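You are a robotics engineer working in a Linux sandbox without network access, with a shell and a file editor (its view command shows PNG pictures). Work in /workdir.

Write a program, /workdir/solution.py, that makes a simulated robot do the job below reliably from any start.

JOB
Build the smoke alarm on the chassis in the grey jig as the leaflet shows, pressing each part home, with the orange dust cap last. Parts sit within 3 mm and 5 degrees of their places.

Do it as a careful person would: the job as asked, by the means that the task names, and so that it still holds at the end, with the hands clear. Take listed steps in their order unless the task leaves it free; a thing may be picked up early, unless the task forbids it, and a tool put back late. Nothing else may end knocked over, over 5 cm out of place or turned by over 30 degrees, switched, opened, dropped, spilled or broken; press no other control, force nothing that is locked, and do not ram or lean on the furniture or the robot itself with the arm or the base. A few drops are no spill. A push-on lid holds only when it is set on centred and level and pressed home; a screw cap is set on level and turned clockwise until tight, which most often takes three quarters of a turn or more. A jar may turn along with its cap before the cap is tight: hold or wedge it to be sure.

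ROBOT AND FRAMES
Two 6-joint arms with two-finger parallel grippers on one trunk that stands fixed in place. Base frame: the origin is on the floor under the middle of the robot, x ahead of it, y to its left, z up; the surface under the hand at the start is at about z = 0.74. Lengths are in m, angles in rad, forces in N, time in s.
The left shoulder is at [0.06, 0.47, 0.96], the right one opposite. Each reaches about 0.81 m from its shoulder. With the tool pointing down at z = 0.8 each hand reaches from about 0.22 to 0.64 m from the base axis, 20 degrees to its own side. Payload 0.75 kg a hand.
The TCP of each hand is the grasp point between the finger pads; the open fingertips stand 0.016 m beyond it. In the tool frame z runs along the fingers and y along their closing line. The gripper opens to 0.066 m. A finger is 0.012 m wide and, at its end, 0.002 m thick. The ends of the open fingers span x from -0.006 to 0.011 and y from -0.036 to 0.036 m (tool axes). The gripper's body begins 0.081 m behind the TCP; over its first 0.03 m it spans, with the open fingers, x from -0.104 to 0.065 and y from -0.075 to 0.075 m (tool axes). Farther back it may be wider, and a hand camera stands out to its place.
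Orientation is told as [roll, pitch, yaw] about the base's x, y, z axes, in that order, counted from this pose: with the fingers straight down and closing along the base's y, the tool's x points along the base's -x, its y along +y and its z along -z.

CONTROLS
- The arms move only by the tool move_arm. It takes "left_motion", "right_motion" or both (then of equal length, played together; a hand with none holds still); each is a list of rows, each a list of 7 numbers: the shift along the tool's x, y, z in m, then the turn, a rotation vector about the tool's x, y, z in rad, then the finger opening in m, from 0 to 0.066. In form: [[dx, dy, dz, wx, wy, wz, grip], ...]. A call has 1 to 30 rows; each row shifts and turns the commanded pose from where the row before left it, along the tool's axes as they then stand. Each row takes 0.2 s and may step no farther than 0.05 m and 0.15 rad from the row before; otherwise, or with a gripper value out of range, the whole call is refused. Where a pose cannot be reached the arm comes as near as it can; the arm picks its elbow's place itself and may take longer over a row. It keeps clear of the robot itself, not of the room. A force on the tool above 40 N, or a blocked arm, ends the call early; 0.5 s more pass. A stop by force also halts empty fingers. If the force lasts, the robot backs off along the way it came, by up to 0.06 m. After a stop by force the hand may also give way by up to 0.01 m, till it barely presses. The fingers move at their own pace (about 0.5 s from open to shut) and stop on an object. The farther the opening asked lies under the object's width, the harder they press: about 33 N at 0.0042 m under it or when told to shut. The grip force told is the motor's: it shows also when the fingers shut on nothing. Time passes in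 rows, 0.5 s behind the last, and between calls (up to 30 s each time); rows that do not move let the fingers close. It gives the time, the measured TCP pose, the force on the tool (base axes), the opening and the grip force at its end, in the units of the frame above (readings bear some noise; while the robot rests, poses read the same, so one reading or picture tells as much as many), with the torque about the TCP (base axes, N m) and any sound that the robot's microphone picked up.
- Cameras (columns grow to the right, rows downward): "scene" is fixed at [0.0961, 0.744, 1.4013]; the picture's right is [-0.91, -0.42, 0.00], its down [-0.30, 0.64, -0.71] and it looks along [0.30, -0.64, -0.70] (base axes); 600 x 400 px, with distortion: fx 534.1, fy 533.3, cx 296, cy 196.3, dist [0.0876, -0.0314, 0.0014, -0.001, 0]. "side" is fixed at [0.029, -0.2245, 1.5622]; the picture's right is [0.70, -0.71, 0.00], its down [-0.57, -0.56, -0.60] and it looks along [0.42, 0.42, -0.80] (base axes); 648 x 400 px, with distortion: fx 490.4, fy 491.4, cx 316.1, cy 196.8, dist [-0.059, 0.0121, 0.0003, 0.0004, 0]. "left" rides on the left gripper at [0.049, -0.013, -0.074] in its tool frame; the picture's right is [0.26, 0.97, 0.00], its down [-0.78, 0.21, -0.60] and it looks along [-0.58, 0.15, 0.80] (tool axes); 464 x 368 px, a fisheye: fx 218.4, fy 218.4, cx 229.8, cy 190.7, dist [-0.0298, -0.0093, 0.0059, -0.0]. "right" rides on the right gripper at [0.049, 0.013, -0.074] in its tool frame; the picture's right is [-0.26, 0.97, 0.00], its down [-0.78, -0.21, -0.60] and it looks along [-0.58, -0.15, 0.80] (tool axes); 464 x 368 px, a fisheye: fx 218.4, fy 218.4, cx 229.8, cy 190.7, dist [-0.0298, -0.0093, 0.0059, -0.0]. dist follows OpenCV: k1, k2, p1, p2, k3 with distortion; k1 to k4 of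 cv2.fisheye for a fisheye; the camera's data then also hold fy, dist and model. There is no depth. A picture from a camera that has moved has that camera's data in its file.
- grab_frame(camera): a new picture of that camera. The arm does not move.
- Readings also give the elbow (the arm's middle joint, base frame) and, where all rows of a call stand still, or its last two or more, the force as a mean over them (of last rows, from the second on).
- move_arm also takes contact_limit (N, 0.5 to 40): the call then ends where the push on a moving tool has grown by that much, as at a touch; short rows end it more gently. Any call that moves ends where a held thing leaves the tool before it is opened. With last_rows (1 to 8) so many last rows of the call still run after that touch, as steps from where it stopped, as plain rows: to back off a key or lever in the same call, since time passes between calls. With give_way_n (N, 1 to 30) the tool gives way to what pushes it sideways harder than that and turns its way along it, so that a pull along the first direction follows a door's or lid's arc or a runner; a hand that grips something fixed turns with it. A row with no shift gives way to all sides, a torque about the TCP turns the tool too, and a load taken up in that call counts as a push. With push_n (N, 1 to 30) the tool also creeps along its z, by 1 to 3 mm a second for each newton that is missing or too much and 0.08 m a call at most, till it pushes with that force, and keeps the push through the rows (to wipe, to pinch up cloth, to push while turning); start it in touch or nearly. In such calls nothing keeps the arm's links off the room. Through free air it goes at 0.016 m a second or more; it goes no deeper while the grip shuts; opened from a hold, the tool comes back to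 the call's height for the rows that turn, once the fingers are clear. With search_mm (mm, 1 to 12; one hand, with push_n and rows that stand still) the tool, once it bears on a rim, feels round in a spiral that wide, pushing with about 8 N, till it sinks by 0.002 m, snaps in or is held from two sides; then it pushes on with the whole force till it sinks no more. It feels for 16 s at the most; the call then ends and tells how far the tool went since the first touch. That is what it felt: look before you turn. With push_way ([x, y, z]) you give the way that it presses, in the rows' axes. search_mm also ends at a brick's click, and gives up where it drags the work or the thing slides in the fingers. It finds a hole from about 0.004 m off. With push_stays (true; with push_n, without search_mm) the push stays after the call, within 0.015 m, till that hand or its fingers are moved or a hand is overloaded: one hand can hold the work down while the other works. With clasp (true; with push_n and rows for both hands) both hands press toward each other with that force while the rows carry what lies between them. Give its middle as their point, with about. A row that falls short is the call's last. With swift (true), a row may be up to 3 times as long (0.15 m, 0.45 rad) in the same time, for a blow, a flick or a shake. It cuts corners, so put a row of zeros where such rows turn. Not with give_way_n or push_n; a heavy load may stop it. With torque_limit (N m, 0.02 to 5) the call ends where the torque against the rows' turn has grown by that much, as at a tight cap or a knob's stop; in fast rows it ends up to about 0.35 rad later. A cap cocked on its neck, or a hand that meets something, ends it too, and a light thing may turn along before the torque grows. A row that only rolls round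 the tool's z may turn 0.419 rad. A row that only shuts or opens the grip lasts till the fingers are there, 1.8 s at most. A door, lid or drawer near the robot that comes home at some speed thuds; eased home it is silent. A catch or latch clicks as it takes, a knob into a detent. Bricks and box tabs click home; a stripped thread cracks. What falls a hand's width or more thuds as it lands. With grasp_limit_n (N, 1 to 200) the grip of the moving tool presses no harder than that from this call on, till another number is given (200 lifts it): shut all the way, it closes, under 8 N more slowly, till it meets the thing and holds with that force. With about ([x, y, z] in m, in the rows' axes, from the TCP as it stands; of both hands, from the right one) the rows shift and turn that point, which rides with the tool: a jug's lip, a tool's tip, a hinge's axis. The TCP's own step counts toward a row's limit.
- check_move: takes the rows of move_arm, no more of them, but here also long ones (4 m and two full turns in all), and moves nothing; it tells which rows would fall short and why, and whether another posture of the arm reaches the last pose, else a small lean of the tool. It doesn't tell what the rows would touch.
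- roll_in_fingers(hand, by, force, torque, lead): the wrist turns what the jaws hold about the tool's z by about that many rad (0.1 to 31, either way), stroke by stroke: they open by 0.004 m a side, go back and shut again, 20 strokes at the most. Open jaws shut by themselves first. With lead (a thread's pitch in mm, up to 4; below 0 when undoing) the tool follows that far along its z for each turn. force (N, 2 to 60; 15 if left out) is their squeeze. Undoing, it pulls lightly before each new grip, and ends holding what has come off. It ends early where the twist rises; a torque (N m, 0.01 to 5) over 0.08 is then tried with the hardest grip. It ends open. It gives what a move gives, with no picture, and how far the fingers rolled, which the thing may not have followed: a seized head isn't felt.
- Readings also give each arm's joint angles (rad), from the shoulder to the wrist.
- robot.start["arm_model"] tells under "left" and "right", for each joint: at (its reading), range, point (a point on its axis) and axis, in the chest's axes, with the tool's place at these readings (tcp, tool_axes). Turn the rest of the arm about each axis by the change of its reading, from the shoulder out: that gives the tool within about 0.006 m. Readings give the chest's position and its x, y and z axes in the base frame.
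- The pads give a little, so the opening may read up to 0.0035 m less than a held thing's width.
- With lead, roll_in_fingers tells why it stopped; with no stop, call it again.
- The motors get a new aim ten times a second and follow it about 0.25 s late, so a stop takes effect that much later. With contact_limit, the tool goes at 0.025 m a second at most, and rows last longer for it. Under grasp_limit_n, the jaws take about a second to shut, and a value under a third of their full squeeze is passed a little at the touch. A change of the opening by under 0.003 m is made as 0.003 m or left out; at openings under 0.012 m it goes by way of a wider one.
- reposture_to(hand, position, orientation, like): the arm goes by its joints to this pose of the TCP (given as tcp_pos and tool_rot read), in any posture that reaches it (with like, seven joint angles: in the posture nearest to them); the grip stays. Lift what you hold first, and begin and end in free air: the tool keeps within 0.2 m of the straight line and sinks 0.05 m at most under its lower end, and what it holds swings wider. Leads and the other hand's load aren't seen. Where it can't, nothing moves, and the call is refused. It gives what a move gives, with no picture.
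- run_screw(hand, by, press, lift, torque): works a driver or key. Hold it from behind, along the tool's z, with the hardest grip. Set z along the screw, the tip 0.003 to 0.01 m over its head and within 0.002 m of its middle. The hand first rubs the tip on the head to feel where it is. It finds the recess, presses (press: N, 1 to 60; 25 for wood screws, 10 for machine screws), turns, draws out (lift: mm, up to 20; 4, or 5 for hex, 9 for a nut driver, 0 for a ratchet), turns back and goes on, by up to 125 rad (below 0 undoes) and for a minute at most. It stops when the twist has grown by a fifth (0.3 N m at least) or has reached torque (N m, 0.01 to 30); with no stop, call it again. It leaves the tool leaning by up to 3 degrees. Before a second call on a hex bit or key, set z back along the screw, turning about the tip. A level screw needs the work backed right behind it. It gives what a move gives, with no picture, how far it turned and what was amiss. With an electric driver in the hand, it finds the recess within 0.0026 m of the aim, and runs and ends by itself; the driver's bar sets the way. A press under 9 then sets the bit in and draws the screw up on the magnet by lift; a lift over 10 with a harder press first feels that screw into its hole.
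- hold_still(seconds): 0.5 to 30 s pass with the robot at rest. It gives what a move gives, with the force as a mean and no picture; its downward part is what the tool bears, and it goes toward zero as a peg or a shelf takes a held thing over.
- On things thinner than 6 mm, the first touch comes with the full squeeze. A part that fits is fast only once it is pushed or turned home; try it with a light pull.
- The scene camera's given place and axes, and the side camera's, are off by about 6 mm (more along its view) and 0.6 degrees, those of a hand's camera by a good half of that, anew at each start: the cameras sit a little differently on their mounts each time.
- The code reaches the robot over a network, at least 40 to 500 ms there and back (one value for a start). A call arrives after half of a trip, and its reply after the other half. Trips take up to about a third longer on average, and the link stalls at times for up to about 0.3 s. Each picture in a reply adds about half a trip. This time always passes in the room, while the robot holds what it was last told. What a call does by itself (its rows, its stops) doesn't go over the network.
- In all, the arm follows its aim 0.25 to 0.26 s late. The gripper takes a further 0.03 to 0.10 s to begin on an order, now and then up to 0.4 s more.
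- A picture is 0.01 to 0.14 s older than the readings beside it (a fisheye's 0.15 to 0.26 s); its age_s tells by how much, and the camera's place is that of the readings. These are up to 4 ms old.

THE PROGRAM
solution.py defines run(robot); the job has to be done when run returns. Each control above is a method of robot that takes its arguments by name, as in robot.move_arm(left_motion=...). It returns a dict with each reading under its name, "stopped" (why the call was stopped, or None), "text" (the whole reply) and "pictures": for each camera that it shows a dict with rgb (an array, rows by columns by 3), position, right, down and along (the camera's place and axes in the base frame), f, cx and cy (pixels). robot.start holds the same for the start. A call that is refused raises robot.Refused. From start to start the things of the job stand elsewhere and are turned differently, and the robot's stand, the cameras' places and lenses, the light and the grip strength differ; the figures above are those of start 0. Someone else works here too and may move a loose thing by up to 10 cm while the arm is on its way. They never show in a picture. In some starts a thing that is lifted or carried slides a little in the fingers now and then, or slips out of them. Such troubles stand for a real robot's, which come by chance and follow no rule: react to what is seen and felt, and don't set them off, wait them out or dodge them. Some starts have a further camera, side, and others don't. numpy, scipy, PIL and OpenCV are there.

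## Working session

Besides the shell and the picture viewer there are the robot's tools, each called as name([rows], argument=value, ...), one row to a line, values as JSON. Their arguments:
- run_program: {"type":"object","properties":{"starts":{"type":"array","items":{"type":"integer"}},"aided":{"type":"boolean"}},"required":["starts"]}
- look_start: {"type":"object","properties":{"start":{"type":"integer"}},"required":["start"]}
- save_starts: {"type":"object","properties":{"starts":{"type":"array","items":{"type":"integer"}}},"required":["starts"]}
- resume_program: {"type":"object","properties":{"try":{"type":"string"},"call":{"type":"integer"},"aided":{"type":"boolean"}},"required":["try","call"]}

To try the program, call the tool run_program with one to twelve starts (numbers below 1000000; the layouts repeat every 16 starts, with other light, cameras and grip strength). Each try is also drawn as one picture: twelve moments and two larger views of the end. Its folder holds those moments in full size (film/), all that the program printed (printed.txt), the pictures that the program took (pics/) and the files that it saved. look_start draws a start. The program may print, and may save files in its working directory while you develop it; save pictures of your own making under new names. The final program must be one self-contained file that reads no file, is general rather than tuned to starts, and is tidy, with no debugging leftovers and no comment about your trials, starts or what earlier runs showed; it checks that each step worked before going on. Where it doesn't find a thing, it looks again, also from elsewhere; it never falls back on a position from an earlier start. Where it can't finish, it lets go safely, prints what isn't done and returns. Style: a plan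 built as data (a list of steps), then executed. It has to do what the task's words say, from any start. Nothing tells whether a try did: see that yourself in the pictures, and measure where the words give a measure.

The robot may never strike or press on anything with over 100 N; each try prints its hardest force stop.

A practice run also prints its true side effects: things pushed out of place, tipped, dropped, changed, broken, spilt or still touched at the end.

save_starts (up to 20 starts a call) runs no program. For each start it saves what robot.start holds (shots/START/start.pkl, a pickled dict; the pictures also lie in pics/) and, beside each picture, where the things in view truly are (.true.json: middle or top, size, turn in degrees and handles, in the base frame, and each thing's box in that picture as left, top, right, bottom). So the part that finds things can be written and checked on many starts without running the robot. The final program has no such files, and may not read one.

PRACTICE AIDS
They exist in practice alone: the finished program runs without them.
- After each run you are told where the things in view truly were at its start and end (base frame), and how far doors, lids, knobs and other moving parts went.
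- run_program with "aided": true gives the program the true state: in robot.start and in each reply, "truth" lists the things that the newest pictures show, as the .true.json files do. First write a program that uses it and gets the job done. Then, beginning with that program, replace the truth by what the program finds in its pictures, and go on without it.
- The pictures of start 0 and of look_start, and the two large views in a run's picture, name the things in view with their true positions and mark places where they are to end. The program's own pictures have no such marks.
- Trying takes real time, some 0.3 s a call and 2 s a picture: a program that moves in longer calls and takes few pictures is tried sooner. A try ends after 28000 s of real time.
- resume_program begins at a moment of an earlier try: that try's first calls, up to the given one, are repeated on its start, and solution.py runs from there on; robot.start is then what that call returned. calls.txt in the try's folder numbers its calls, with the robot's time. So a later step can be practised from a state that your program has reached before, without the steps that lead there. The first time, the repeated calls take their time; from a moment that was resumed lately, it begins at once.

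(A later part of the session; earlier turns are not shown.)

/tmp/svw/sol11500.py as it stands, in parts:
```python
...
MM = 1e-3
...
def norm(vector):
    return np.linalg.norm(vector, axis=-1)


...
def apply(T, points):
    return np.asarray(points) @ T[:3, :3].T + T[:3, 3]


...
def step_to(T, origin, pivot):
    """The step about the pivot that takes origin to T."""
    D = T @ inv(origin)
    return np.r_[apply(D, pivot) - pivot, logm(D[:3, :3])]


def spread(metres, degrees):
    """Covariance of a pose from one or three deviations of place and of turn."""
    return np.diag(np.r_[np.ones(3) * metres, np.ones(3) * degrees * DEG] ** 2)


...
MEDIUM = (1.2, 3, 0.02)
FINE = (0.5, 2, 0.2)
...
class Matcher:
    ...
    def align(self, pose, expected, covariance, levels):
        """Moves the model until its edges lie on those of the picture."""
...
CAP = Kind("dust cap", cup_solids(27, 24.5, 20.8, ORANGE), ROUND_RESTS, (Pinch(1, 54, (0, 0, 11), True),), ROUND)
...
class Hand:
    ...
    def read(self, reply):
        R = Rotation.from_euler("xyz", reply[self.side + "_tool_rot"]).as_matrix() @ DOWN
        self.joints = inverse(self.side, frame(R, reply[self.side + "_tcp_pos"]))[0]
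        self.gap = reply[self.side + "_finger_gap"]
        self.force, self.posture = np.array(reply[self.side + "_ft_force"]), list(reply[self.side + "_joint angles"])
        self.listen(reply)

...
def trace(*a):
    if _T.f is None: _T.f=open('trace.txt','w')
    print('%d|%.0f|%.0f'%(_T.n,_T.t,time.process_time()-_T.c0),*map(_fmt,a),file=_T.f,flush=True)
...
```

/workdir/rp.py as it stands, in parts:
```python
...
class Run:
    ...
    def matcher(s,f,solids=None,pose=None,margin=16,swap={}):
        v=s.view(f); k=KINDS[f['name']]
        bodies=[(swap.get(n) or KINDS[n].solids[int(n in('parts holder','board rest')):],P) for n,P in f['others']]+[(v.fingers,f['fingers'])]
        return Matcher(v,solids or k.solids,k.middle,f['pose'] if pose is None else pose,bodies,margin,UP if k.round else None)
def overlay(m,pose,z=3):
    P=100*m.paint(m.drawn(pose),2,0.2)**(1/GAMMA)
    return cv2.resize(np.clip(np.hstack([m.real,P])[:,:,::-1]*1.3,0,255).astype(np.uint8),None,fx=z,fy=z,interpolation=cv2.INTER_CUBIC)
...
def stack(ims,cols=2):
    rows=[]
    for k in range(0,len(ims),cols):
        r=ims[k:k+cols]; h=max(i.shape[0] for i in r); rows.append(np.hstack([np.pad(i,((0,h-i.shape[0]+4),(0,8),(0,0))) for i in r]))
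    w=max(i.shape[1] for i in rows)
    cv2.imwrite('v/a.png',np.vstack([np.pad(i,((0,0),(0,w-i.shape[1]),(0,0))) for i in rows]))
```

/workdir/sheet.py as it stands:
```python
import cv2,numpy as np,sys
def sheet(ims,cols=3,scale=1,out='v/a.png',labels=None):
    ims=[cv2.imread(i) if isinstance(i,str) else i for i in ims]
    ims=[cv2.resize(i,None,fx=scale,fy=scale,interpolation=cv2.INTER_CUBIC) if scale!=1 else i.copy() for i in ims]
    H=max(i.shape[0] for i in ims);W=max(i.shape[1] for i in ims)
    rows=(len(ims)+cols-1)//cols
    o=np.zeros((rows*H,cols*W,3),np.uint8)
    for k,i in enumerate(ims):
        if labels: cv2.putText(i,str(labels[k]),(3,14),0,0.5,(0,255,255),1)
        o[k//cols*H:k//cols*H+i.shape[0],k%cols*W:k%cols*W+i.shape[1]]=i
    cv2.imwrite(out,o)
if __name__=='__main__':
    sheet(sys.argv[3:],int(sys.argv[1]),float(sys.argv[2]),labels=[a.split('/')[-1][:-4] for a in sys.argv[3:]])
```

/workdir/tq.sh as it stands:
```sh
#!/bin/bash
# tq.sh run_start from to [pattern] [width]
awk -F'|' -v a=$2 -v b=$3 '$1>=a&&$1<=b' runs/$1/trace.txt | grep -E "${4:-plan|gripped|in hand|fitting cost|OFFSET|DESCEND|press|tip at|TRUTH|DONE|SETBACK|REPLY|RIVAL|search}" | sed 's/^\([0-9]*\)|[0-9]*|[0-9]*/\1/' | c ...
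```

View /workdir/v/a.png

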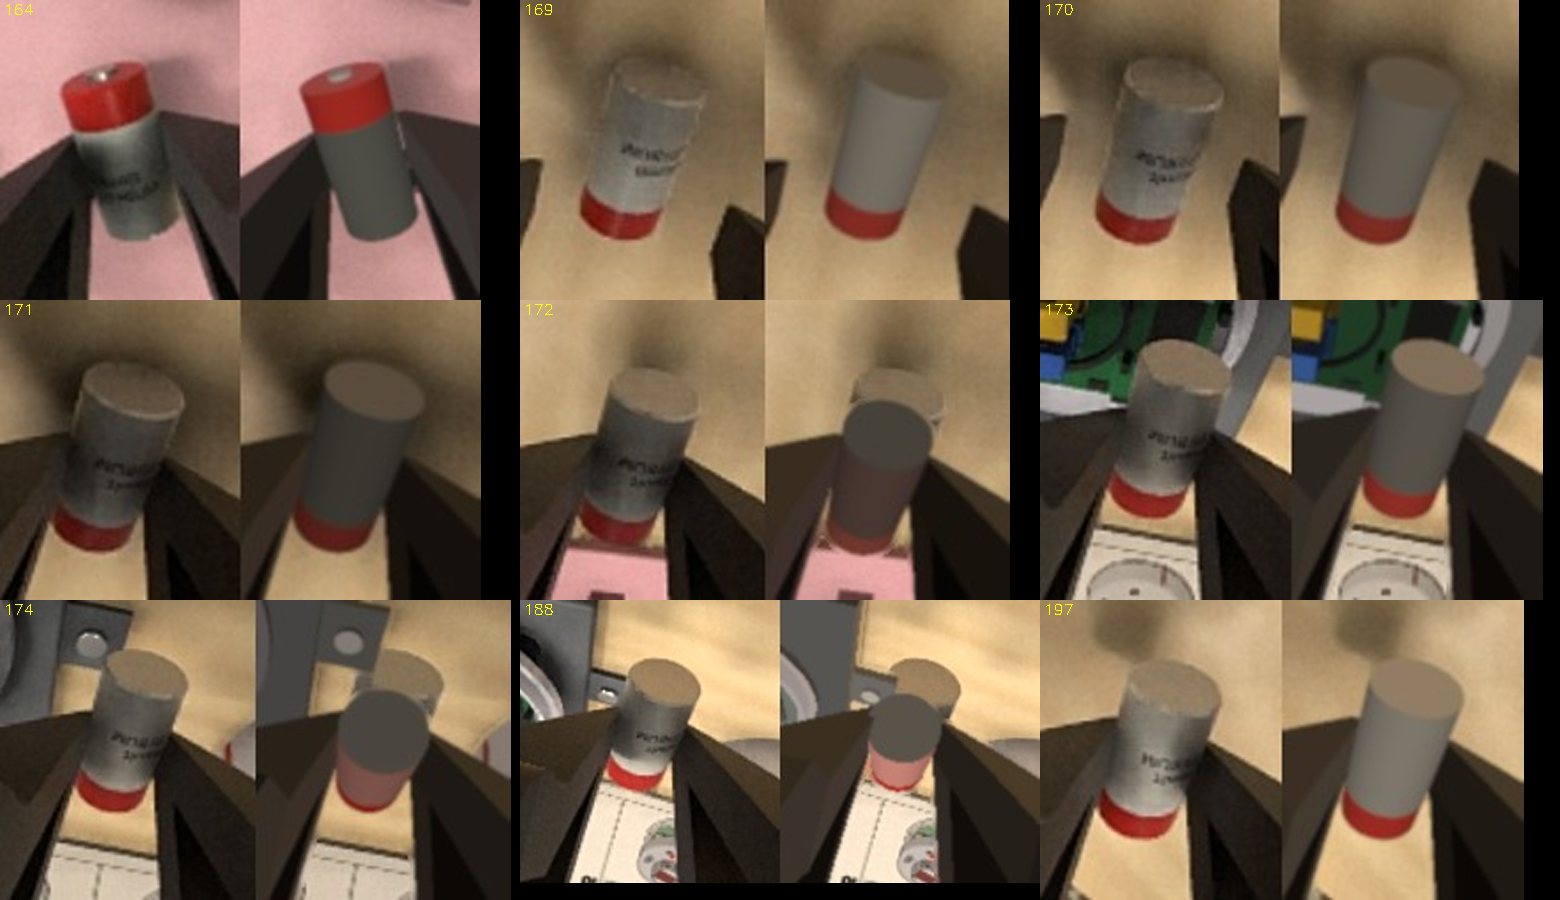

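```bash
cd /workdir && sed -n 215,450p src/b_vision.py; cat rp.py
```

```text
def slopes(image):
    gx, gy = cv2.Scharr(image, -1, 1, 0, scale=1 / 32), cv2.Scharr(image, -1, 0, 1, scale=1 / 32)
    return gx, gy, (gx * gx + gy * gy).sum(-1)


def disc(radius):
    return cv2.getStructuringElement(cv2.MORPH_ELLIPSE, (2 * int(radius) + 1,) * 2)


def points_of(solids):
    return np.vstack([solid.points for solid in solids])


# ---------------------------------------------------------------- matching models to pictures

COARSE = (2.5, 5, 0.002)
MEDIUM = (1.2, 3, 0.02)
FINE = (0.5, 2, 0.2)


@dataclass
class Fit:
    """A model's pose in a camera's frame, what the picture tells of it, and how well it matches."""
    pose: np.ndarray
    information: np.ndarray = field(default_factory=lambda: np.zeros((6, 6)))
    edges: float = 0.0
    colour: float = 0.0
    outline: float = 0.0
    hue: float = 0.0
    spill: float = 0.0
    pull: np.ndarray = None

    @property
    def score(self):
        return max(self.edges, 0) * max(self.colour, 0)

    @property
    def proof(self):
        """A stricter score, for telling what a thing is."""
        return self.score * self.outline * self.hue * max(np.exp(-(self.spill / 0.06) ** 2), 0.3)


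class Matcher:
    """Fits one model to a picture, with other models in front of it and behind it."""

    def __init__(self, view, solids, middle, pose, others, margin, axis):
        self.view, self.solids, self.middle, self.axis = view, solids, middle, axis
        self.points = points_of(solids)
        window = view.lens.window(apply(pose, self.points), margin)
        self.visible = (window is not None and min(window[2] - window[0], window[3] - window[1]) > 12
                        and view.lens.clear[window[1]:window[3], window[0]:window[2]].any())
        if self.visible:
            fine = 1 if (window[2] - window[0]) * (window[3] - window[1]) > 22000 else 2
            self.behind = Canvas(view, window, fine).draw(others)
            self.first = len(self.behind.colours)
            self.real = self.behind.crop(view.rgb).astype(np.float32)
            self.light = linear(self.real)
            self.valid = self.behind.crop(view.lens.clear)
            self.inside = cv2.erode(self.valid.astype(np.uint8), np.ones((7, 7)), borderValue=0) > 0

    def drawn(self, pose):
        return Canvas(self.view, self.behind.window, self.behind.fine, self.behind).draw([(self.solids, pose)])

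    def backdrop(self, cover, reach):
        """The picture with everything that is modelled painted over from its surroundings."""
        free = (cv2.dilate(cover, disc(reach - 1)) < 0.03) & self.valid
        weight = free.astype(np.float32)
        kept = self.real * weight[..., None]
        mean = kept.sum((0, 1)) / weight.sum() if free.any() else self.real.mean((0, 1))
        sigma = 1 + 0.6 * reach
        filled = (blur(kept, sigma) + 1e-4 * mean) / (blur(weight, sigma) + 1e-4)[..., None]
        return np.where(free[..., None], self.real, filled)

    def paint(self, canvas, reach, freedom):
        """The light that the picture should show, with each face's colour adapted to it."""
        cover = canvas.cover()
        self.ground = self.backdrop(cover, reach)
        ground = self.ground * (1 - cover)[..., None]
        rest = (self.real - ground) * self.valid[..., None]
        colours = canvas.dyed(np.median(self.ground[self.valid], 0))
        image = canvas.image(colours) * self.valid[..., None]
        gain = (rest * image).sum((0, 1)) / ((image * image).sum((0, 1)) + 1e-3)
        gain = np.clip(np.clip(gain, 0.85 * gain.mean(), 1.15 * gain.mean()), 0.5, 1.7)
        self.nominal = colours = colours * gain
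        image *= gain
        faces, shade = canvas.sample(canvas.face).ravel(), (canvas.sample(canvas.shade) * self.valid).ravel()
        area = np.bincount(faces, shade * shade, len(colours))[:, None]
        for again in (True, False):
            missing = blur(rest - image, SHARPNESS).reshape(-1, 3)
            pull = np.stack([np.bincount(faces, channel * shade, len(colours)) for channel in missing.T], 1)
            change = (pull + (self.nominal - colours) / freedom) / (area + 1 / freedom)
            colours = np.clip(colours + change, 0, 400).astype(np.float32)
            colours[0] = 0
            if again:
                image = canvas.image(colours) * self.valid[..., None]
        self.adapted = colours
        return self.lit(canvas)

    def lit(self, canvas):
        light = linear(self.ground) * (1 - canvas.cover())[..., None] + canvas.light(self.adapted)
        return np.where(self.valid[..., None], np.maximum(light, 0), self.light)

    def slide(self, pose, reach):
        """Shifts the model across the picture to where it matches best."""
        lens = self.view.lens
        window = lens.window(apply(pose, self.points), 6)
        if window is None:
            return pose, 0.0
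        canvas = Canvas(self.view, window, 1).draw([(self.solids, pose)])
        shown = (canvas.face > 0) & canvas.crop(lens.clear)
        if shown.sum() < 10:
            return pose, 0.0
        x0, y0, x1, y1 = self.behind.window
        hidden = self.behind.sample(self.behind.depth) < np.median(canvas.depth[shown]) - 0.01
        usable = cv2.erode((self.valid & ~hidden).astype(np.uint8), np.ones((5, 5)))
        if not usable.any():
            return pose, 0.0
        ground = np.median(self.real[usable > 0], 0)
        picture = np.zeros((lens.size[1] + 2 * reach, lens.size[0] + 2 * reach, 3), np.float32)
        picture[y0 + reach:y1 + reach, x0 + reach:x1 + reach] = (
            band(np.where(usable[..., None] > 0, self.real, ground), 1.0) * usable[..., None])
        picture = picture[window[1]:window[3] + 2 * reach, window[0]:window[2] + 2 * reach]
        near = cv2.dilate(shown.astype(np.float32), np.ones((7, 7)))
        model = canvas.image(canvas.dyed(ground)) + ground * (1 - canvas.cover())[..., None]
        model = band(model, 1.0) * near[..., None]
        power = (model * model).sum() + 1e-3
        energy = np.maximum(cv2.matchTemplate((picture * picture).sum(-1), near, cv2.TM_CCORR), 0)
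        match = cv2.matchTemplate(picture, model, cv2.TM_CCORR) / np.sqrt(power * (energy + 0.1 * power))
        best = np.array(np.unravel_index(match.argmax(), match.shape)[::-1]) - reach
        pixel = np.argwhere(shown).mean(0)[::-1] + window[:2]
        before, after = lens.unproject(np.array([pixel, pixel + best]))
        return shifted(pose, (after - before) * np.median(canvas.depth[shown])), float(match.max())

    def in_front(self, canvas, reach):
        """The pixels that have the model as the nearest thing within reach, and the model's depth there."""
        depth, mine = canvas.sample(canvas.depth), canvas.sample(canvas.face) >= self.first
        own, other = (cv2.erode(np.where(mask, depth, 9).astype(np.float32), disc(reach)) for mask in (mine, ~mine))
        return own < other, np.where(mine & (depth < own + 0.004), depth, own)

    def align(self, pose, expected, covariance, levels):
        """Moves the model until its edges lie on those of the picture."""
        lens, fit = self.view.lens, Fit(pose)
        corner, prior, pivot = self.behind.window[:2], np.linalg.inv(covariance), apply(expected, self.middle)
        levels, repeats = list(levels), 6
        while levels:
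            sigma, reach, freedom = levels[0]
            start = pose
            canvas = self.drawn(start)
            model, real = contrast(self.paint(canvas, reach, freedom), sigma), contrast(self.light, sigma)
            gx, gy, strength = slopes(model)
            foreign = slopes(contrast(self.lit(self.behind), sigma))[2] * (1 - canvas.cover(self.first)) ** 2
            front, depth = self.in_front(canvas, 2 + 1.3 * sigma)
            v, u = np.nonzero(front & self.inside & (strength > (1 + sigma) ** -2 + 4 * foreign))
            if len(u) < 12:
                return Fit(pose)
            stride = max(1, len(u) // 3000)
            v, u = v[::stride], u[::stride]
            X = (lens.rays(1)[:, v + corner[1], u + corner[0]] * depth[v, u]).T.astype(float)
            flow = lens.flow(X, pivot)
            if self.axis is not None:
                axis = start[:3, :3] @ self.axis
                flow[..., 3:] -= (flow[..., 3:] @ axis)[..., None] * axis
            J = gx[v, u][:, :, None] * flow[:, None, 0] + gy[v, u][:, :, None] * flow[:, None, 1]
            wanted = model[v, u]
            for _ in range(6):
                pixels = (lens.project(apply(pose @ inv(start), X)) - corner).astype(np.float32)
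                seen = cv2.remap(real, pixels[:, :1], pixels[:, 1:], cv2.INTER_LINEAR, None, cv2.BORDER_REPLICATE)[:, 0]
                error = ((seen - wanted) ** 2).sum(1)
                noise = np.median(error) + 1
                weight = stride / (1 + error / (4 * noise + 0.5 * strength[v, u])) / (13 * noise * (1 + sigma) ** 2)
                weighted = (J * weight[:, None, None]).reshape(-1, 6).T
                information = weighted @ J.reshape(-1, 6)
                pull = weighted @ (wanted - seen).ravel() - prior @ step_to(pose, expected, pivot)
                step = np.linalg.solve(information + prior, pull)
                pose = moved(pose, step, pivot)
                if np.abs(flow[::10] @ step).max() < 0.03:
                    break
            fit = Fit(pose, information, likeness(seen, wanted))
            if repeats and np.percentile(norm(pixels - np.c_[u, v]), 90) > 0.2 + 0.6 * sigma:
                repeats -= 1
            else:
                levels.pop(0)
        fit.outline, (fit.colour, fit.hue) = self.outline_match(canvas), self.colour_match(canvas)
        return fit

    def compare(self, pose, rival):
        """How strongly the picture speaks for the pose against its rival, and how strongly it could at best."""
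        canvases = self.drawn(pose), self.drawn(rival)
        self.paint(canvases[0], 2, 0.002)
        a, b, seen = (band(tone(image), 0.8) - band(tone(image), 3) for image in [
            *(c.image(self.adapted) + self.ground * (1 - c.cover())[..., None] for c in canvases), self.real])
        return np.array([2 * ((seen - (a + b) / 2) * (a - b)).sum(), ((a - b) ** 2).sum()])

    def spill(self, pose):
        """The share of a ring round the model into which its colour runs on, as that of a line or of a larger thing."""
        canvas, tones = self.drawn(pose), tone(self.real)
        cover = canvas.cover(self.first)
        mine = (cover > 0.5) & self.valid
        size = np.sqrt(mine.sum())
        ring = ((cv2.dilate(cover, disc(5 + 0.17 * size)) > 0.5) & self.valid
                & (cv2.dilate(canvas.cover(), disc(2 + 0.05 * size)) < 0.03))
        if not (mine.any() and ring.any()):
            return 0.0
        own, ground = np.median(tones[mine], 0), np.median(tones[ring], 0)
        return (norm(tones[ring] - own) < 0.3 * norm(own - ground)).mean()

    def outline_match(self, canvas):
        """The share of the model's free outline along which the picture has an edge."""
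        nx, ny, steep = slopes(np.dstack([canvas.cover(self.first)] * 3))
        gx, gy, strength = slopes(tone(blur(self.real, 0.7)))
        along = 3 * ((gx * nx + gy * ny) ** 2).sum(-1) / (steep + 1e-6) / (strength + 0.025 ** 2)
        weight = steep * self.inside * self.in_front(canvas, 2)[0]
        return float((along * weight).sum() / (weight.sum() + 1e-6))

    def colour_match(self, canvas):
        """How well the model's own colours explain what differs from a picture without it, and how well its hues do."""
        mine = (canvas.cover(self.first) > 0.5) & self.valid
        if not mine.any():
            return 0.0, 0.0
        without = self.behind.image(self.adapted) + self.ground * (1 - self.behind.cover())[..., None]
        model = canvas.image(self.nominal) + self.ground * (1 - canvas.cover())[..., None]
        seen, wanted = (self.real - without)[mine], (model - without)[mine]
        strength = min(1.0, 1.5 * np.linalg.norm(seen) / (np.linalg.norm(wanted) + 1e-6))
        a, b = (np.maximum(blur(image, 1.0)[mine], 0) + 10 for image in (self.real, model))
        off_hue = norm(a / norm(a)[:, None] - b / norm(b)[:, None]).mean()
        return likeness(seen, wanted) * strength, float(np.exp(-(off_hue / 0.3) ** 2))


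def tone(image):
    return np.log(image.astype(np.float32) + 25)


def likeness(a, b):
    return float((a * b).sum() / np.sqrt((a * a).sum() * (b * b).sum() + 1e-6))
"offline replay of logged fits"
import sys,pickle,glob,json,types,os
sys.path.insert(0,'/workdir/src')
import builtins; builtins.trace=builtins.trace_fit=lambda *a,**k:None
from j_fitter import *
import c_models
np.set_printoptions(precision=2,suppress=True,sign=' ',linewidth=170)
KINDS={k.name:k for k in vars(c_models).values() if isinstance(k,Kind)}
class Run:
    def __init__(s,name):
        s.name=name; s.fits=pickle.load(open(f'runs/{name}/fits.pkl','rb'))
        s.F=[f for f in sorted(glob.glob(f'runs/{name}/pics/*.png'),key=lambda f:int(f.split('/')[-1].split('_')[0])) if not f.split('/')[-1].startswith('000') and ('left' in f or 'right' in f)]
    def view(s,f):
        p=s.F[f['n']-1]; j=json.load(open(p[:-4]+'.json')); j['rgb']=cv2.imread(p)[:,:,::-1].copy(); v=View(j); v.stated=f['camera']; v.fingers=finger_solids(f['gap']); return v
    def matcher(s,f,solids=None,pose=None,margin=16,swap={}):
        v=s.view(f); k=KINDS[f['name']]
        bodies=[(swap.get(n) or KINDS[n].solids[int(n in('parts holder','board rest')):],P) for n,P in f['others']]+[(v.fingers,f['fingers'])]
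        return Matcher(v,solids or k.solids,k.middle,f['pose'] if pose is None else pose,bodies,margin,UP if k.round else None)
def overlay(m,pose,z=3):
    P=100*m.paint(m.drawn(pose),2,0.2)**(1/GAMMA)
    return cv2.resize(np.clip(np.hstack([m.real,P])[:,:,::-1]*1.3,0,255).astype(np.uint8),None,fx=z,fy=z,interpolation=cv2.INTER_CUBIC)
class FakeHand:
    def __init__(s,cam,fp): s.c=cam; s.fingers=types.SimpleNamespace(pose=fp); s.held=None
    def camera(s,j=None,e=None): return s.c
def raw_view(R,n):
    "a view by picture number, with the camera corrected as in the nearest fit of that hand"
    p=R.F[n-1]; side='left' if 'left' in p else 'right'
    def stated(p):
        j=json.load(open(p[:-4]+'.json')); j['rgb']=cv2.imread(p)[:,:,::-1].copy(); return View(j)
    f=min((f for f in R.fits if f['side']==side),key=lambda f:abs(f['n']-n)); v=stated(p)
    cam=v.stated@inv(stated(R.F[f['n']-1]).stated)@f['camera']
    v.hand=FakeHand(cam,f['fingers']); v.joints=None; v.fingers=finger_solids(OPEN); return v
def thing(kind,pose=None):
    t=Thing(Belief(),kind); t.pose=pose
    if kind in(HOLDER,REST): t.solids=t.solids[1:]
    return t
def stack(ims,cols=2):
    rows=[]
    for k in range(0,len(ims),cols):
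        r=ims[k:k+cols]; h=max(i.shape[0] for i in r); rows.append(np.hstack([np.pad(i,((0,h-i.shape[0]+4),(0,8),(0,0))) for i in r]))
    w=max(i.shape[1] for i in rows)
    cv2.imwrite('v/a.png',np.vstack([np.pad(i,((0,0),(0,w-i.shape[1]),(0,0))) for i in rows]))
```

```bash
cd /workdir && cat > t59.py <<'E'
import re,glob,sys,numpy as np
num=lambda s:np.array([float(x) for x in s.split()])
tot=0
for d in sorted(glob.glob(sys.argv[1])):
    L=open(d+'/trace.txt').read().split('\n')
    for i,l in enumerate(L):
        if ' in hand ' in l and 'held' in L[i-1]:
            tot+=1
            m=re.search(r'fit (\d+) (.*) held px \S+ e (\S+) c (\S+) d \[(.*)\] \[(.*)\]',L[i-1]); t=re.search(r'\] (\S+) (\S+) est-truth \[(.*?)\] z axis \[(.*)\]',L[i+1])
            if not t: continue
            dd,dr,e=num(m[5]),num(m[6]),num(t[3])
            if np.linalg.norm(dd)>3.0 or np.linalg.norm(dr)>7 or np.linalg.norm(e)>4: print(d[5:8],d[-2:],m[1],m[2].split()[-1],'e',m[3],'c',m[4],'d',dd,dr,'tilt',t[2],'err',e,num(t[4]))
print(tot)
E
python t59.py 'runs/029_*' | cut -c1-150
```

```text
029 42 143 cell e 0.9 c 0.73 d [-0.4  2.9  2.9] [ 2.6 -0.   0.3] tilt 1 err [-0.8  0.9 -0.5] [ 0.   -1.   -0.03]
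029 42 216 chamber e 0.72 c 0.97 d [-0.5 -1.  -0.9] [-2.9  4.3 -0.1] tilt 1 err [-1.9  3.6  3.6] [-0. -0.  1.]
029 42 231 chamber e 0.65 c 0.97 d [-0.7 -1.9  0.3] [-7.5  5.7 -1. ] tilt 1 err [-124.4    5.7    1.8] [0.03 0.08 1.  ]
029 42 278 chamber e 0.91 c 0.98 d [ 2.9 -2.9 -5.2] [-17.9 -18.2  -0.5] tilt 16 err [-109.2  -41.5    2.3] [ 0.65 -0.66  0.38]
029 42 285 chamber e 0.75 c 0.99 d [-0.3  0.2 -2.6] [-0.8 -0.9  0.7] tilt 0 err [-113.6  -48.4    2.7] [ 0.74 -0.67 -0.04]
029 42 294 chamber e 0.97 c 0.99 d [ 1.2 -2.3 -7.2] [-3.2 -7.8  0.8] tilt 180 err [-28.6 -70.8   2.3] [ 0.07 -0.02  1.  ]
029 42 326 chamber e 0.79 c 0.96 d [ 3.8 -2.   5.7] [-12.7 -10.7  -2.1] tilt 103 err [-26.  -74.2   1.6] [-0.2   0.16  0.97]
029 42 334 chamber e 0.96 c 1 d [ 0.  -0.1  0.1] [0.  0.1 0.4] tilt 90 err [-22.2 -78.7  -0.2] [-0.87  0.49 -0.01]
029 42 342 chamber e 0.95 c 0.99 d [ 0.4  0.2 -0.3] [ 0.5 -0.5  0.8] tilt 90 err [-22.1 -77.6   0.6] [-0.71 -0.7  -0.01]
029 42 350 chamber e 0.95 c 1 d [-0.2 -1.3 -0.6] [ 0.4 -0.  -0. ] tilt 0 err [-23.  -77.4   0.7] [ 0.   -0.01  1.  ]
029 43 99 emitter e 0.97 c 0.95 d [ 1.2 -0.7 -2.7] [-0.4 -0.3  0. ] tilt 90 err [ 0.5 -0.5 -0.1] [0.83 0.55 0.01]
029 43 107 emitter e 0.91 c 0.94 d [-0.2 -0.7 -1.8] [ 6.9  0.7 -1. ] tilt 85 err [0.3 0.1 0.1] [0.01 1.   0.04]
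029 43 316 cap e 0.79 c 0.96 d [ 1.4 -1.2 -2.8] [-5.6  1.  -0.4] tilt 0 err [ 0.3 -1.3  0.1] [0.   0.1  0.99]
029 44 92 emitter e 0.97 c 0.93 d [ 1.5 -0.3 -2.6] [2.9 1.8 1.4] tilt 89 err [-1.2  1.3 -0.5] [-0.81  0.58  0.04]
029 44 108 emitter e 0.82 c 0.94 d [ 0.1 -0.2  2.4] [ 1.8 -0.  -0.1] tilt 90 err [ 0.3  0.8 -5.6] [ 0.43 -0.9  -0.  ]
029 45 153 horn e 0.89 c 0.95 d [ 1.4 -1.5 -2.6] [1.7 0.5 0. ] tilt 1 err [0.1 0.5 0.4] [-0.   -0.01  1.  ]
029 45 155 horn e 0.94 c 0.93 d [ 1.3 -0.7 -4.7] [-0.5 -0.9 -0. ] tilt 1 err [-0.1 -0.   1.1] [-0.01 -0.    1.  ]
029 45 240 chamber e 0.67 c 0.97 d [  5.6  -5.1 -12.4] [-26.9  -3.1 -14.9] tilt 2 err [ 0.1 -0.7  5. ] [-0.36 -0.66  0.66]
029 45 242 chamber e 0.73 c 0.97 d [ 0.8 -3.3 -6. ] [-15.6  -9.3   3.4] tilt 48 err [ 2.1  4.9 -0.5] [-0.09  0.23  0.97]
029 45 275 chamber e 0.91 c 0.99 d [-2.7 -3.6  0.1] [ 13.4 -14.1   5. ] tilt 13 err [0.6 1.2 1.8] [-0.02  0.29  0.96]
029 45 323 pipe e 0.9 c 0.93 d [ 1.  -1.6  3.5] [ 6.7  2.6 -0. ] tilt 1 err [ 1.2 -1.3 -2.5] [ 0.   -0.03  1.  ]
029 45 411 cap e 0.87 c 0.92 d [-0.1 -2.8 -3.6] [-3.5 -2.8  0.3] tilt 0 err [ 3.  -0.8 -0.3] [0.02 0.08 1.  ]
029 46 139 emitter e 0.69 c 0.56 d [0.  1.3 4.2] [-2.3 -0.7  1.6] tilt 5 err [ 1.4 -0.5  0.4] [-0.04  0.11  0.99]
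029 46 172 cell e 0.72 c 0.84 d [ 0.  -6.5  2.3] [13.3 -0.4  3.2] tilt 129 err [-0.3 -0.3  3.6] [ 0.03 -0.99 -0.16]
029 46 174 cell e 0.72 c 0.91 d [-0.6 -0.3  1.2] [ 1.6 19.8  3. ] tilt 131 err [ 3.8 -0.7  4.7] [ 0.95  0.01 -0.3 ]
029 46 197 cell e 0.82 c 0.85 d [1.3 1.6 2.6] [ 2.2 -2.4  0.6] tilt 136 err [ 0.  7. -0.] [-0.72 -0.69 -0.04]
029 46 222 horn e 0.81 c 0.94 d [-1.8 -0.2  1.5] [-0.1  2.2 -0. ] tilt 1 err [-0.4 12.4 -5.2] [ 0.02 -0.01  1.  ]
029 46 245 horn e 0.83 c 0.73 d [-0.2 -1.  -0.1] [-2.9 -0.9 -0.2] tilt 24 err [ 2.1  3.4 -3.5] [-0.01 -0.28  0.96]
029 46 268 chamber e 0.95 c 0.99 d [ 0.4 -0.2  0.6] [ 0.   2.5 -0. ] tilt 1 err [-1.5  6.5  0.9] [0.06 0.02 1.  ]
029 46 298 screen e 0.86 c 0.98 d [-1.   1.5  1.8] [ 0.3 -0.  -0. ] tilt 0 err [2.7 4.4 0.8] [ 0.01 -0.02  1.  ]
029 46 318 screen e 0.92 c 0.99 d [-1.6  2.5  2.2] [14.1  7.4 -0.1] tilt 16 err [ 0.2  4.5 -0.4] [ 0.11 -0.24  0.97]
029 47 57 sensor e 0.86 c 0.82 d [-3.1  0.4  5.8] [ 3.9 -6.2 -1.1] tilt 91 err [2.8 1.4 0.5] [1.   0.02 0.03]
029 47 227 pipe e 0.8 c 0.82 d [ 0.4  0.2 -0.2] [ 1.2  6.2 -0.2] tilt 0 err [-2.5  1.6 -6.5] [0.01 0.01 1.  ]
029 47 254 plunger e 0.66 c 0.96 d [0.4 0.4 0.7] [ 8.8 -3.8  0.3] tilt 1 err [-0.9  1.2  0.1] [ 0.03  0.02 -1.  ]
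029 47 262 plunger e 0.92 c 0.98 d [-1.4  2.1  2.2] [6.6 1.1 0.9] tilt 86 err [-0.   3.3  1.4] [-0.19  0.98  0.02]
029 47 264 plunger e 0.9 c 0.95 d [ 0.6  0.8 -3.5] [ 3.7 -2.7 -0. ] tilt 3 err [-1.5 -0.   0.5] [ 0. -0.  1.]
029 47 319 cap e 0.86 c 0.95 d [ 1.9 -1.7 -3.8] [-3.6 -2.7 -0.1] tilt 0 err [ 1.8  1.2 -0.9] [-0.03  0.13  0.99]
029 47 321 cap e 0.81 c 0.97 d [ 0.2 -1.2 -2.9] [-0.3  0.8 -0. ] tilt 8 err [ 1.2 -0.5 -2.6] [0.01 0.01 1.  ]
029 48 70 sensor e 0.95 c 0.96 d [-0.9  3.9 -0.8] [-0.1 -1.   0.4] tilt 66 err [-1.8  0.5 -1.5] [ 0.04 -0.92  0.4 ]
029 48 101 emitter e 0.93 c 0.98 d [-6.8 -0.2  3.5] [2.4 2.1 6.5] tilt 89 err [-0.  -0.2  0.4] [-0.04 -1.    0.02]
029 48 117 emitter e 0.78 c 0.93 d [ 0.  -1.3  3. ] [ 2.  -0.8 -1.9] tilt 1 err [-0.  -0.8  0.1] [ 0.01 -0.02  1.  ]
029 48 236 pipe e 0.96 c 0.96 d [-1.1  2.5  2.9] [-4.7 -4.5  0.1] tilt 1 err [-0.5 -1.8 -4.8] [ 0.01 -0.    1.  ]
029 49 100 emitter e 0.82 c 0.92 d [ 0.   0.  -0.4] [ 1.7  2.9 -6.8] tilt 90 err [-1.1  0.  -0.8] [ 1.   -0.04 -0.02]
029 49 248 pipe e 0.93 c 0.97 d [0.1 0.6 2.4] [-5.8 -4.1  0.1] tilt 1 err [-0.8 -0.3  0.3] [-0.01  0.03  1.  ]
029 49 331 cap e 0.88 c 0.96 d [ 1.3 -1.9 -3.7] [-5.  -5.8  0.1] tilt 0 err [ 0.2  1.4 -1.6] [-0.07  0.15  0.99]
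029 49 333 cap e 0.85 c 0.96 d [-0.3 -1.  -2.9] [-1.6 -1.3  0.1] tilt 10 err [-1.4 -0.  -3.7] [-0.01  0.02  1.  ]
029 50 60 sensor e 0.66 c 0.94 d [-3.8 -0.7  1.9] [ 0.4 -0.8  1.9] tilt 92 err [-1.1 -1.6  0.6] [-1.    0.07  0.01]
029 50 119 emitter e 0.96 c 0.92 d [ 1.   2.8 -2.5] [-3.  -1.2 -1.3] tilt 144 err [-2.9  1.7 -1.7] [-0.21 -0.81 -0.54]
029 50 259 screen e 0.87 c 0.95 d [-0.1 -1.   2.9] [-1.8  0.5 -0.1] tilt 0 err [ 0.   1.1 -1.7] [-0.  0.  1.]
029 50 292 pipe e 0.89 c 0.94 d [1.4 1.3 3.5] [ 3.2 -3.9 -0.1] tilt 1 err [-0.2  1.  -2.8] [ 0. -0.  1.]
029 54 104 emitter e 0.94 c 0.94 d [-0.4 -0.6 -3.2] [ 4.7  0.6 -0.2] tilt 90 err [-0.6  1.4 -0.1] [0.   1.   0.03]
029 54 255 chamber e 0.61 c 0.98 d [-0.4  0.5 -2. ] [-0.5 -3.9  1.4] tilt 6 err [3.8 2.6 9.3] [ 0.98 -0.04  0.17]
029 54 411 cap e 0.73 c 0.95 d [-1.4 -1.1 -3.9] [-23.2   5.7  -1.3] tilt 6 err [-0.7 -1.2 -6.3] [0.1  0.36 0.93]
029 55 199 cell e 0.68 c 0.59 d [-1.5  0.1  4.2] [-1.1  6.7  2. ] tilt 1 err [0.7 0.1 0.3] [ 0.97  0.23 -0.08]
029 55 221 horn e 0.7 c 0.92 d [-2.2  0.6  3.2] [ 3.4 -9.2  0.5] tilt 1 err [ 0.9 -0.6 -0.1] [-0.04  0.01  1.  ]
029 55 306 chamber e 0.8 c 0.95 d [ 0.5 -1.2 -1.8] [ 15.8 -10.4  -0.1] tilt 1 err [-4.7  2.9  7.4] [-0.06 -0.16  0.98]
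029 55 308 chamber e 0.98 c 0.99 d [ 2.9  4.3 -7.9] [-3.1 -7.7  0.3] tilt 11 err [-0.7 -2.2  6.4] [-0.05  0.05  1.  ]
029 55 316 chamber e 0.97 c 0.99 d [ 1.   2.8 -5.1] [-1.7 -2.8  0.1] tilt 5 err [ 0.4 -2.3  5.1] [-0.02  0.03  1.  ]
029 55 329 chamber e 0.97 c 0.99 d [ 0.5  1.7 -3.2] [ 0.9 -0.4  0.1] tilt 5 err [ 0.2 -1.   4.7] [-0.03  0.02  1.  ]
029 55 331 chamber e 0.98 c 0.99 d [ 0.3  1.1 -2.8] [0.2 0.  0. ] tilt 4 err [-0.  -1.2  3.6] [0.01 0.02 1.  ]
029 55 458 cap e 0.62 c 0.96 d [-0.7 -1.7 -3.5] [-10.5   4.   -0. ] tilt 15 err [ 0.   0.5 -2.5] [0.09 0.16 0.98]
029 56 117 emitter e 0.88 c 0.92 d [0.1 1.4 6.5] [-4.8 -1.1  0.1] tilt 0 err [-0.6 -0.4 -0.8] [-0.01  0.01  1.  ]
029 56 245 horn e 0.94 c 0.83 d [ 0.8 -0.2  3.8] [-0.1 -1.6 -1.3] tilt 91 err [ 1.  -1.  -0.4] [-1.    0.08 -0.01]
029 56 341 pipe e 0.89 c 0.86 d [1.6 0.5 2.3] [-0.5 -3.3 -0.1] tilt 2 err [ 1.  -1.6 -4.9] [-0.01  0.01  1.  ]
029 56 343 pipe e 0.93 c 0.91 d [-0.1 -0.2  3.4] [-2.2  1.4  0.1] tilt 2 err [ 1.2 -0.8 -0.3] [ 0. -0.  1.]
029 56 369 plunger e 0.79 c 0.96 d [ 0.6 -0.1  3.7] [-2.2  8.3 -0.6] tilt 0 err [ 0.5 -1.2  3.2] [0.01 0.02 1.  ]
029 56 371 plunger e 0.84 c 0.93 d [ 1.7  1.9 -2.7] [-7.7  7.6 -0.2] tilt 1 err [ 0.6 -0.4  3.7] [0.03 0.03 1.  ]
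029 56 396 cover e 0.62 c 0.81 d [-0.2 -0.7 -3.1] [-0.9  2.  -2.1] tilt 2 err [-1.4 -0.8  1.1] [0.04 0.04 1.  ]
029 56 435 cover e 0.69 c 0.79 d [ 0.5 -1.  -4.2] [-1.   1.4 -2.9] tilt 2 err [ 1.6  0.3 -1.2] [0.03 0.   1.  ]
029 56 469 cap e 0.89 c 0.96 d [ 2.   2.6 -2.8] [ 1.4 -1.2 -0. ] tilt 0 err [-0.8 -1.  -0.4] [-0.   -0.05  1.  ]
228
```

```bash
cd /workdir && cat > fw.py <<'E'
"fw.py run start:name:n ... : fit overlays from several starts"
import sys,cv2,numpy as np
from sheet import sheet
I=[];L=[]
for a in sys.argv[2:]:
    s,name,n=a.split(':')
    im=cv2.imread(f'runs/{sys.argv[1]}_start{s}/fits/{int(n):03d}_{name}.jpg')
    if im is None: continue
    k=min(520/im.shape[1],260/im.shape[0]); im=cv2.resize(im,None,fx=k,fy=k,interpolation=cv2.INTER_CUBIC)
    c=np.zeros((260,520,3),np.uint8); c[:im.shape[0],:im.shape[1]]=im[:260,:520]; I.append(cv2.convertScaleAbs(c,alpha=1.3)); L.append(s+':'+n)
sheet(I,3,1,labels=L)
E
python fw.py 029 45:chamber:239 45:chamber:240 55:chamber:305 55:chamber:306 54:chamber:255 54:cap:410 54:cap:411 49:cap:330 49:cap:331; ./tq.sh 029_start45 234 243 'truth|fit ... smoke|gripped|in hand|plan' 130;  ./tq.sh 029_start54 404 414 'truth|fit ... dust|gripped|in hand|plan' 130
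```

```text
234   fit 234 smoke chamber  px 5.39 e 0.75 c 0.82 d [1.6 -9.6 -6.6] [-6 3.5 -3.2]
234   fit 233 smoke chamber  px 3.24 e 0.7 c 0.76 d [0.9 1.9 3.3] [-7.7 -13.1 0.3]
234   fit 234 smoke chamber  px 3.16 e 0.72 c 0.87 d [-2.4 -3.5 7.7] [-0.4 -24 2.3]
234 TRUTH smoke chamber [520 140 36] 176 0 est-truth [2.1 1.3 -3] z axis [-0.21 -0.93 0.29]
234 plan smoke chamber left cost 14.5 1.8 via [329 93 752.85]
235   fit 235 smoke chamber  px 8.26 e 0.76 c 0.84 d [-3.3 4.9 10.1] [5.8 -1 1.9]
236   fit 236 smoke chamber  px 3.53 e 0.77 c 0.88 d [-2.8 -2.5 8.4] [-7.3 4.2 0.6]
237   fit 237 smoke chamber  px 3.32 e 0.53 c 0.9 d [-1.6 1.2 4.6] [-7.1 4.8 -0.3]
237 gripped 33.7 hand in part [0.77 -0.16 15.37] [-0.84 -0.37 0.43] lean 27.95
238   fit 238 smoke chamber held px 2.61 e 0.48 c 0.9 d [-2.9 -1.2 3] [-14.9 1.2 -5.6]
239   fit 239 smoke chamber held px 4.03 e 0.39 c 0.87 d [-1.7 -1.6 1.7] [16.6 -2.6 4.1]
239   fit 239 smoke chamber held px 11.34 e 0.37 c 0.89 d [-5.8 0.6 8.3] [24.8 -4 9.9]
240   fit 240 smoke chamber held px 6.41 e 0.67 c 0.97 d [5.6 -5.1 -12.4] [-26.9 -3.1 -14.9]
240 in hand [-2.41 0.41 -3.14] [-0.36 -0.08 -0.93] 33.7
240   truth smoke chamber [410 156 50] 177 2 est-truth [0.1 -0.7 5] z axis [-0.36 -0.66 0.66]
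241   fit 241 smoke chamber held px 4.9 e 0.75 c 0.97 d [1 -3.8 -6.3] [-15 -10.4 3.9]
242   fit 242 smoke chamber held px 6.5 e 0.73 c 0.97 d [0.8 -3.3 -6] [-15.6 -9.3 3.4]
242 in hand [-1.16 0.4 0.12] [-0.12 -0.13 -0.98] 33.7
242   truth smoke chamber [322 91 31] -174 48 est-truth [2.1 4.9 -0.5] z axis [-0.09 0.23 0.97]
243   fit 243 smoke chamber  px 4.13 e 0.93 c 0.94 d [-8.7 -7.8 -1.6] [-9.1 11.1 0]
404   fit 404 dust cap  px 6.7 e 0.9 c 0.95 d [-0.5 0.7 -1.8] [8 6 0]
404   fit 403 dust cap  px 4.3 e 0.84 c 0.96 d [-0 -0.1 1.1] [0 -0.4 0.1]
404   fit 404 dust cap  px 4.47 e 0.91 c 0.95 d [-0 -0.1 -0.1] [0.7 0.4 0]
404 TRUTH dust cap [373 182 10] -171 0 est-truth [0.8 0.3 0.4] z axis [-0 -0 1]
404 plan dust cap left cost 0.12 0 via False
405   fit 405 dust cap  px 5.45 e 0.82 c 0.96 d [0.5 -0.1 0.3] [0.3 1 4.1]
406   fit 406 dust cap  px 5.37 e 0.81 c 0.94 d [-0.4 0.1 0.2] [0 0.9 3.5]
407   fit 407 dust cap  px 6.08 e 0.77 c 0.93 d [-0.1 0.2 0.2] [0.2 -0.1 -0.3]
407 gripped 49.9 hand in part [-2.31 1.65 6.39] [2.35 -1.6 2.1] lean 0.44
408   fit 408 dust cap held px 2.97 e 0.59 c 0.92 d [0.3 1 -1.3] [-5.2 1.9 -0.1]
409   fit 409 dust cap held px 3.97 e 0.65 c 0.94 d [0.8 -0.5 -2] [-5 -0.7 -0.4]
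409 in hand [-1.91 0.64 -3.69] [0.1 0.07 -0.99] 49.8
409   truth dust cap [372 182 41] -171 0 est-truth [1 0.8 -1.1] z axis [-0.02 0.11 0.99]
410   truth dust cap [470 92 98] 128 6 est-truth [-0 0 0.4] z axis [0 -0 1]
410   fit 410 dust cap held px 4.93 e 0.74 c 0.96 d [-1.2 -2.1 -5.1] [-19.8 6.6 -2.2]
411   fit 411 dust cap held px 6.73 e 0.73 c 0.95 d [-1.4 -1.1 -3.9] [-23.2 5.7 -1.3]
411 in hand [-4.03 -0.18 1.13] [0.46 0.07 -0.89] 49.8
411   truth dust cap [366 113 58] 128 6 est-truth [-0.7 -1.2 -6.3] z axis [0.1 0.36 0.93]
412   truth dust cap [461 97 106] 130 27 est-truth [0.1 0.4 -5.7] z axis [-0 0 1]
413   truth dust cap [467 94 92] 130 27 est-truth [-0.6 0.5 -5] z axis [-0.01 0.01 1]
414   truth dust cap [468 93 90] 130 26 est-truth [-0.1 0.5 -4.6] z axis [-0.01 0.01 1]
```

View /workdir/v/a.png

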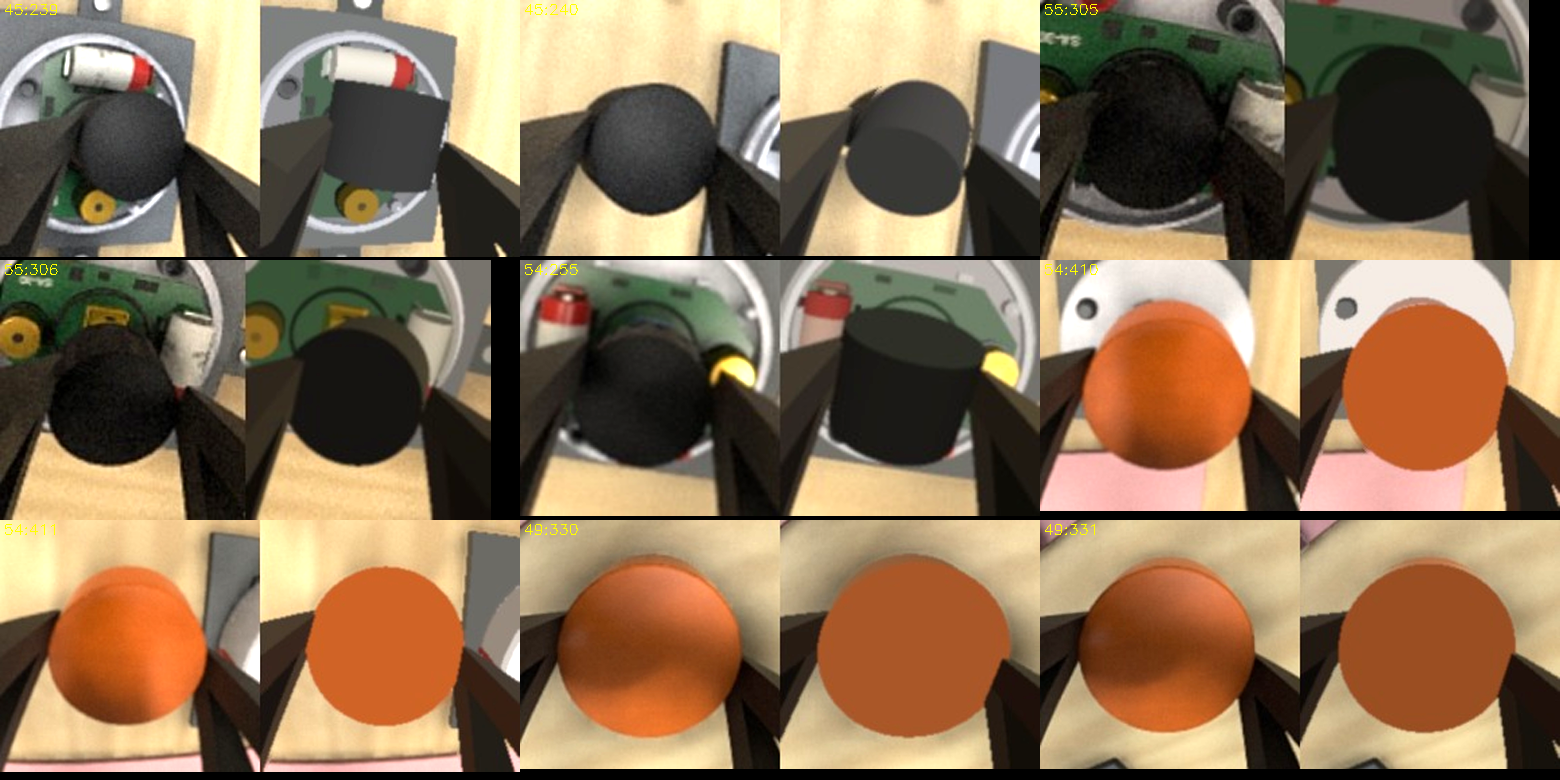

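```bash
cd /workdir && cat > t60.py <<'E'
from rp import *
ims=[]
for s,ns in (('54',(407,408,409)),('49',(329,330,331))):
    R=Run('029_start'+s)
    F=[f for f in R.fits if f['name']=='dust cap' and f['n'] in ns]
    e0=[f for f in F if f['held']][0]['expected']
    for f in F:
        E=e0 if f['held'] else f['expected']
        m=R.matcher(f,pose=E,margin=20)
        fit=m.align(E,E,spread(4*MM,0.2),[MEDIUM,FINE])
        print(s,f['n'],f['gap'],fit.edges,fit.colour,step_to(fit.pose,E,apply(E,CAP.middle))[:3]/MM)
        ims.append(overlay(m,fit.pose,480/m.real.shape[1]/2*1.05))
stack(ims,3)
E
python t60.py
```

```text
54 407 0.0657 0.7705489993095398 0.9197345972061157 [ 0.1  -0.02 -0.33]
54 408 0.0499 0.5286679267883301 0.9087373614311218 [ 0.43 -0.93  1.54]
54 409 0.0498 0.6735861897468567 0.9305848479270935 [ 0.33 -0.69  3.16]
49 329 0.0659 0.7815893888473511 0.9295816421508789 [-0.07 -0.04 -0.37]
49 330 0.0496 0.4977262020111084 0.9157857298851013 [ 0.54  0.77  0.36]
49 331 0.0494 0.6574372053146362 0.9435607194900513 [ 0.13  0.67  1.44]
```

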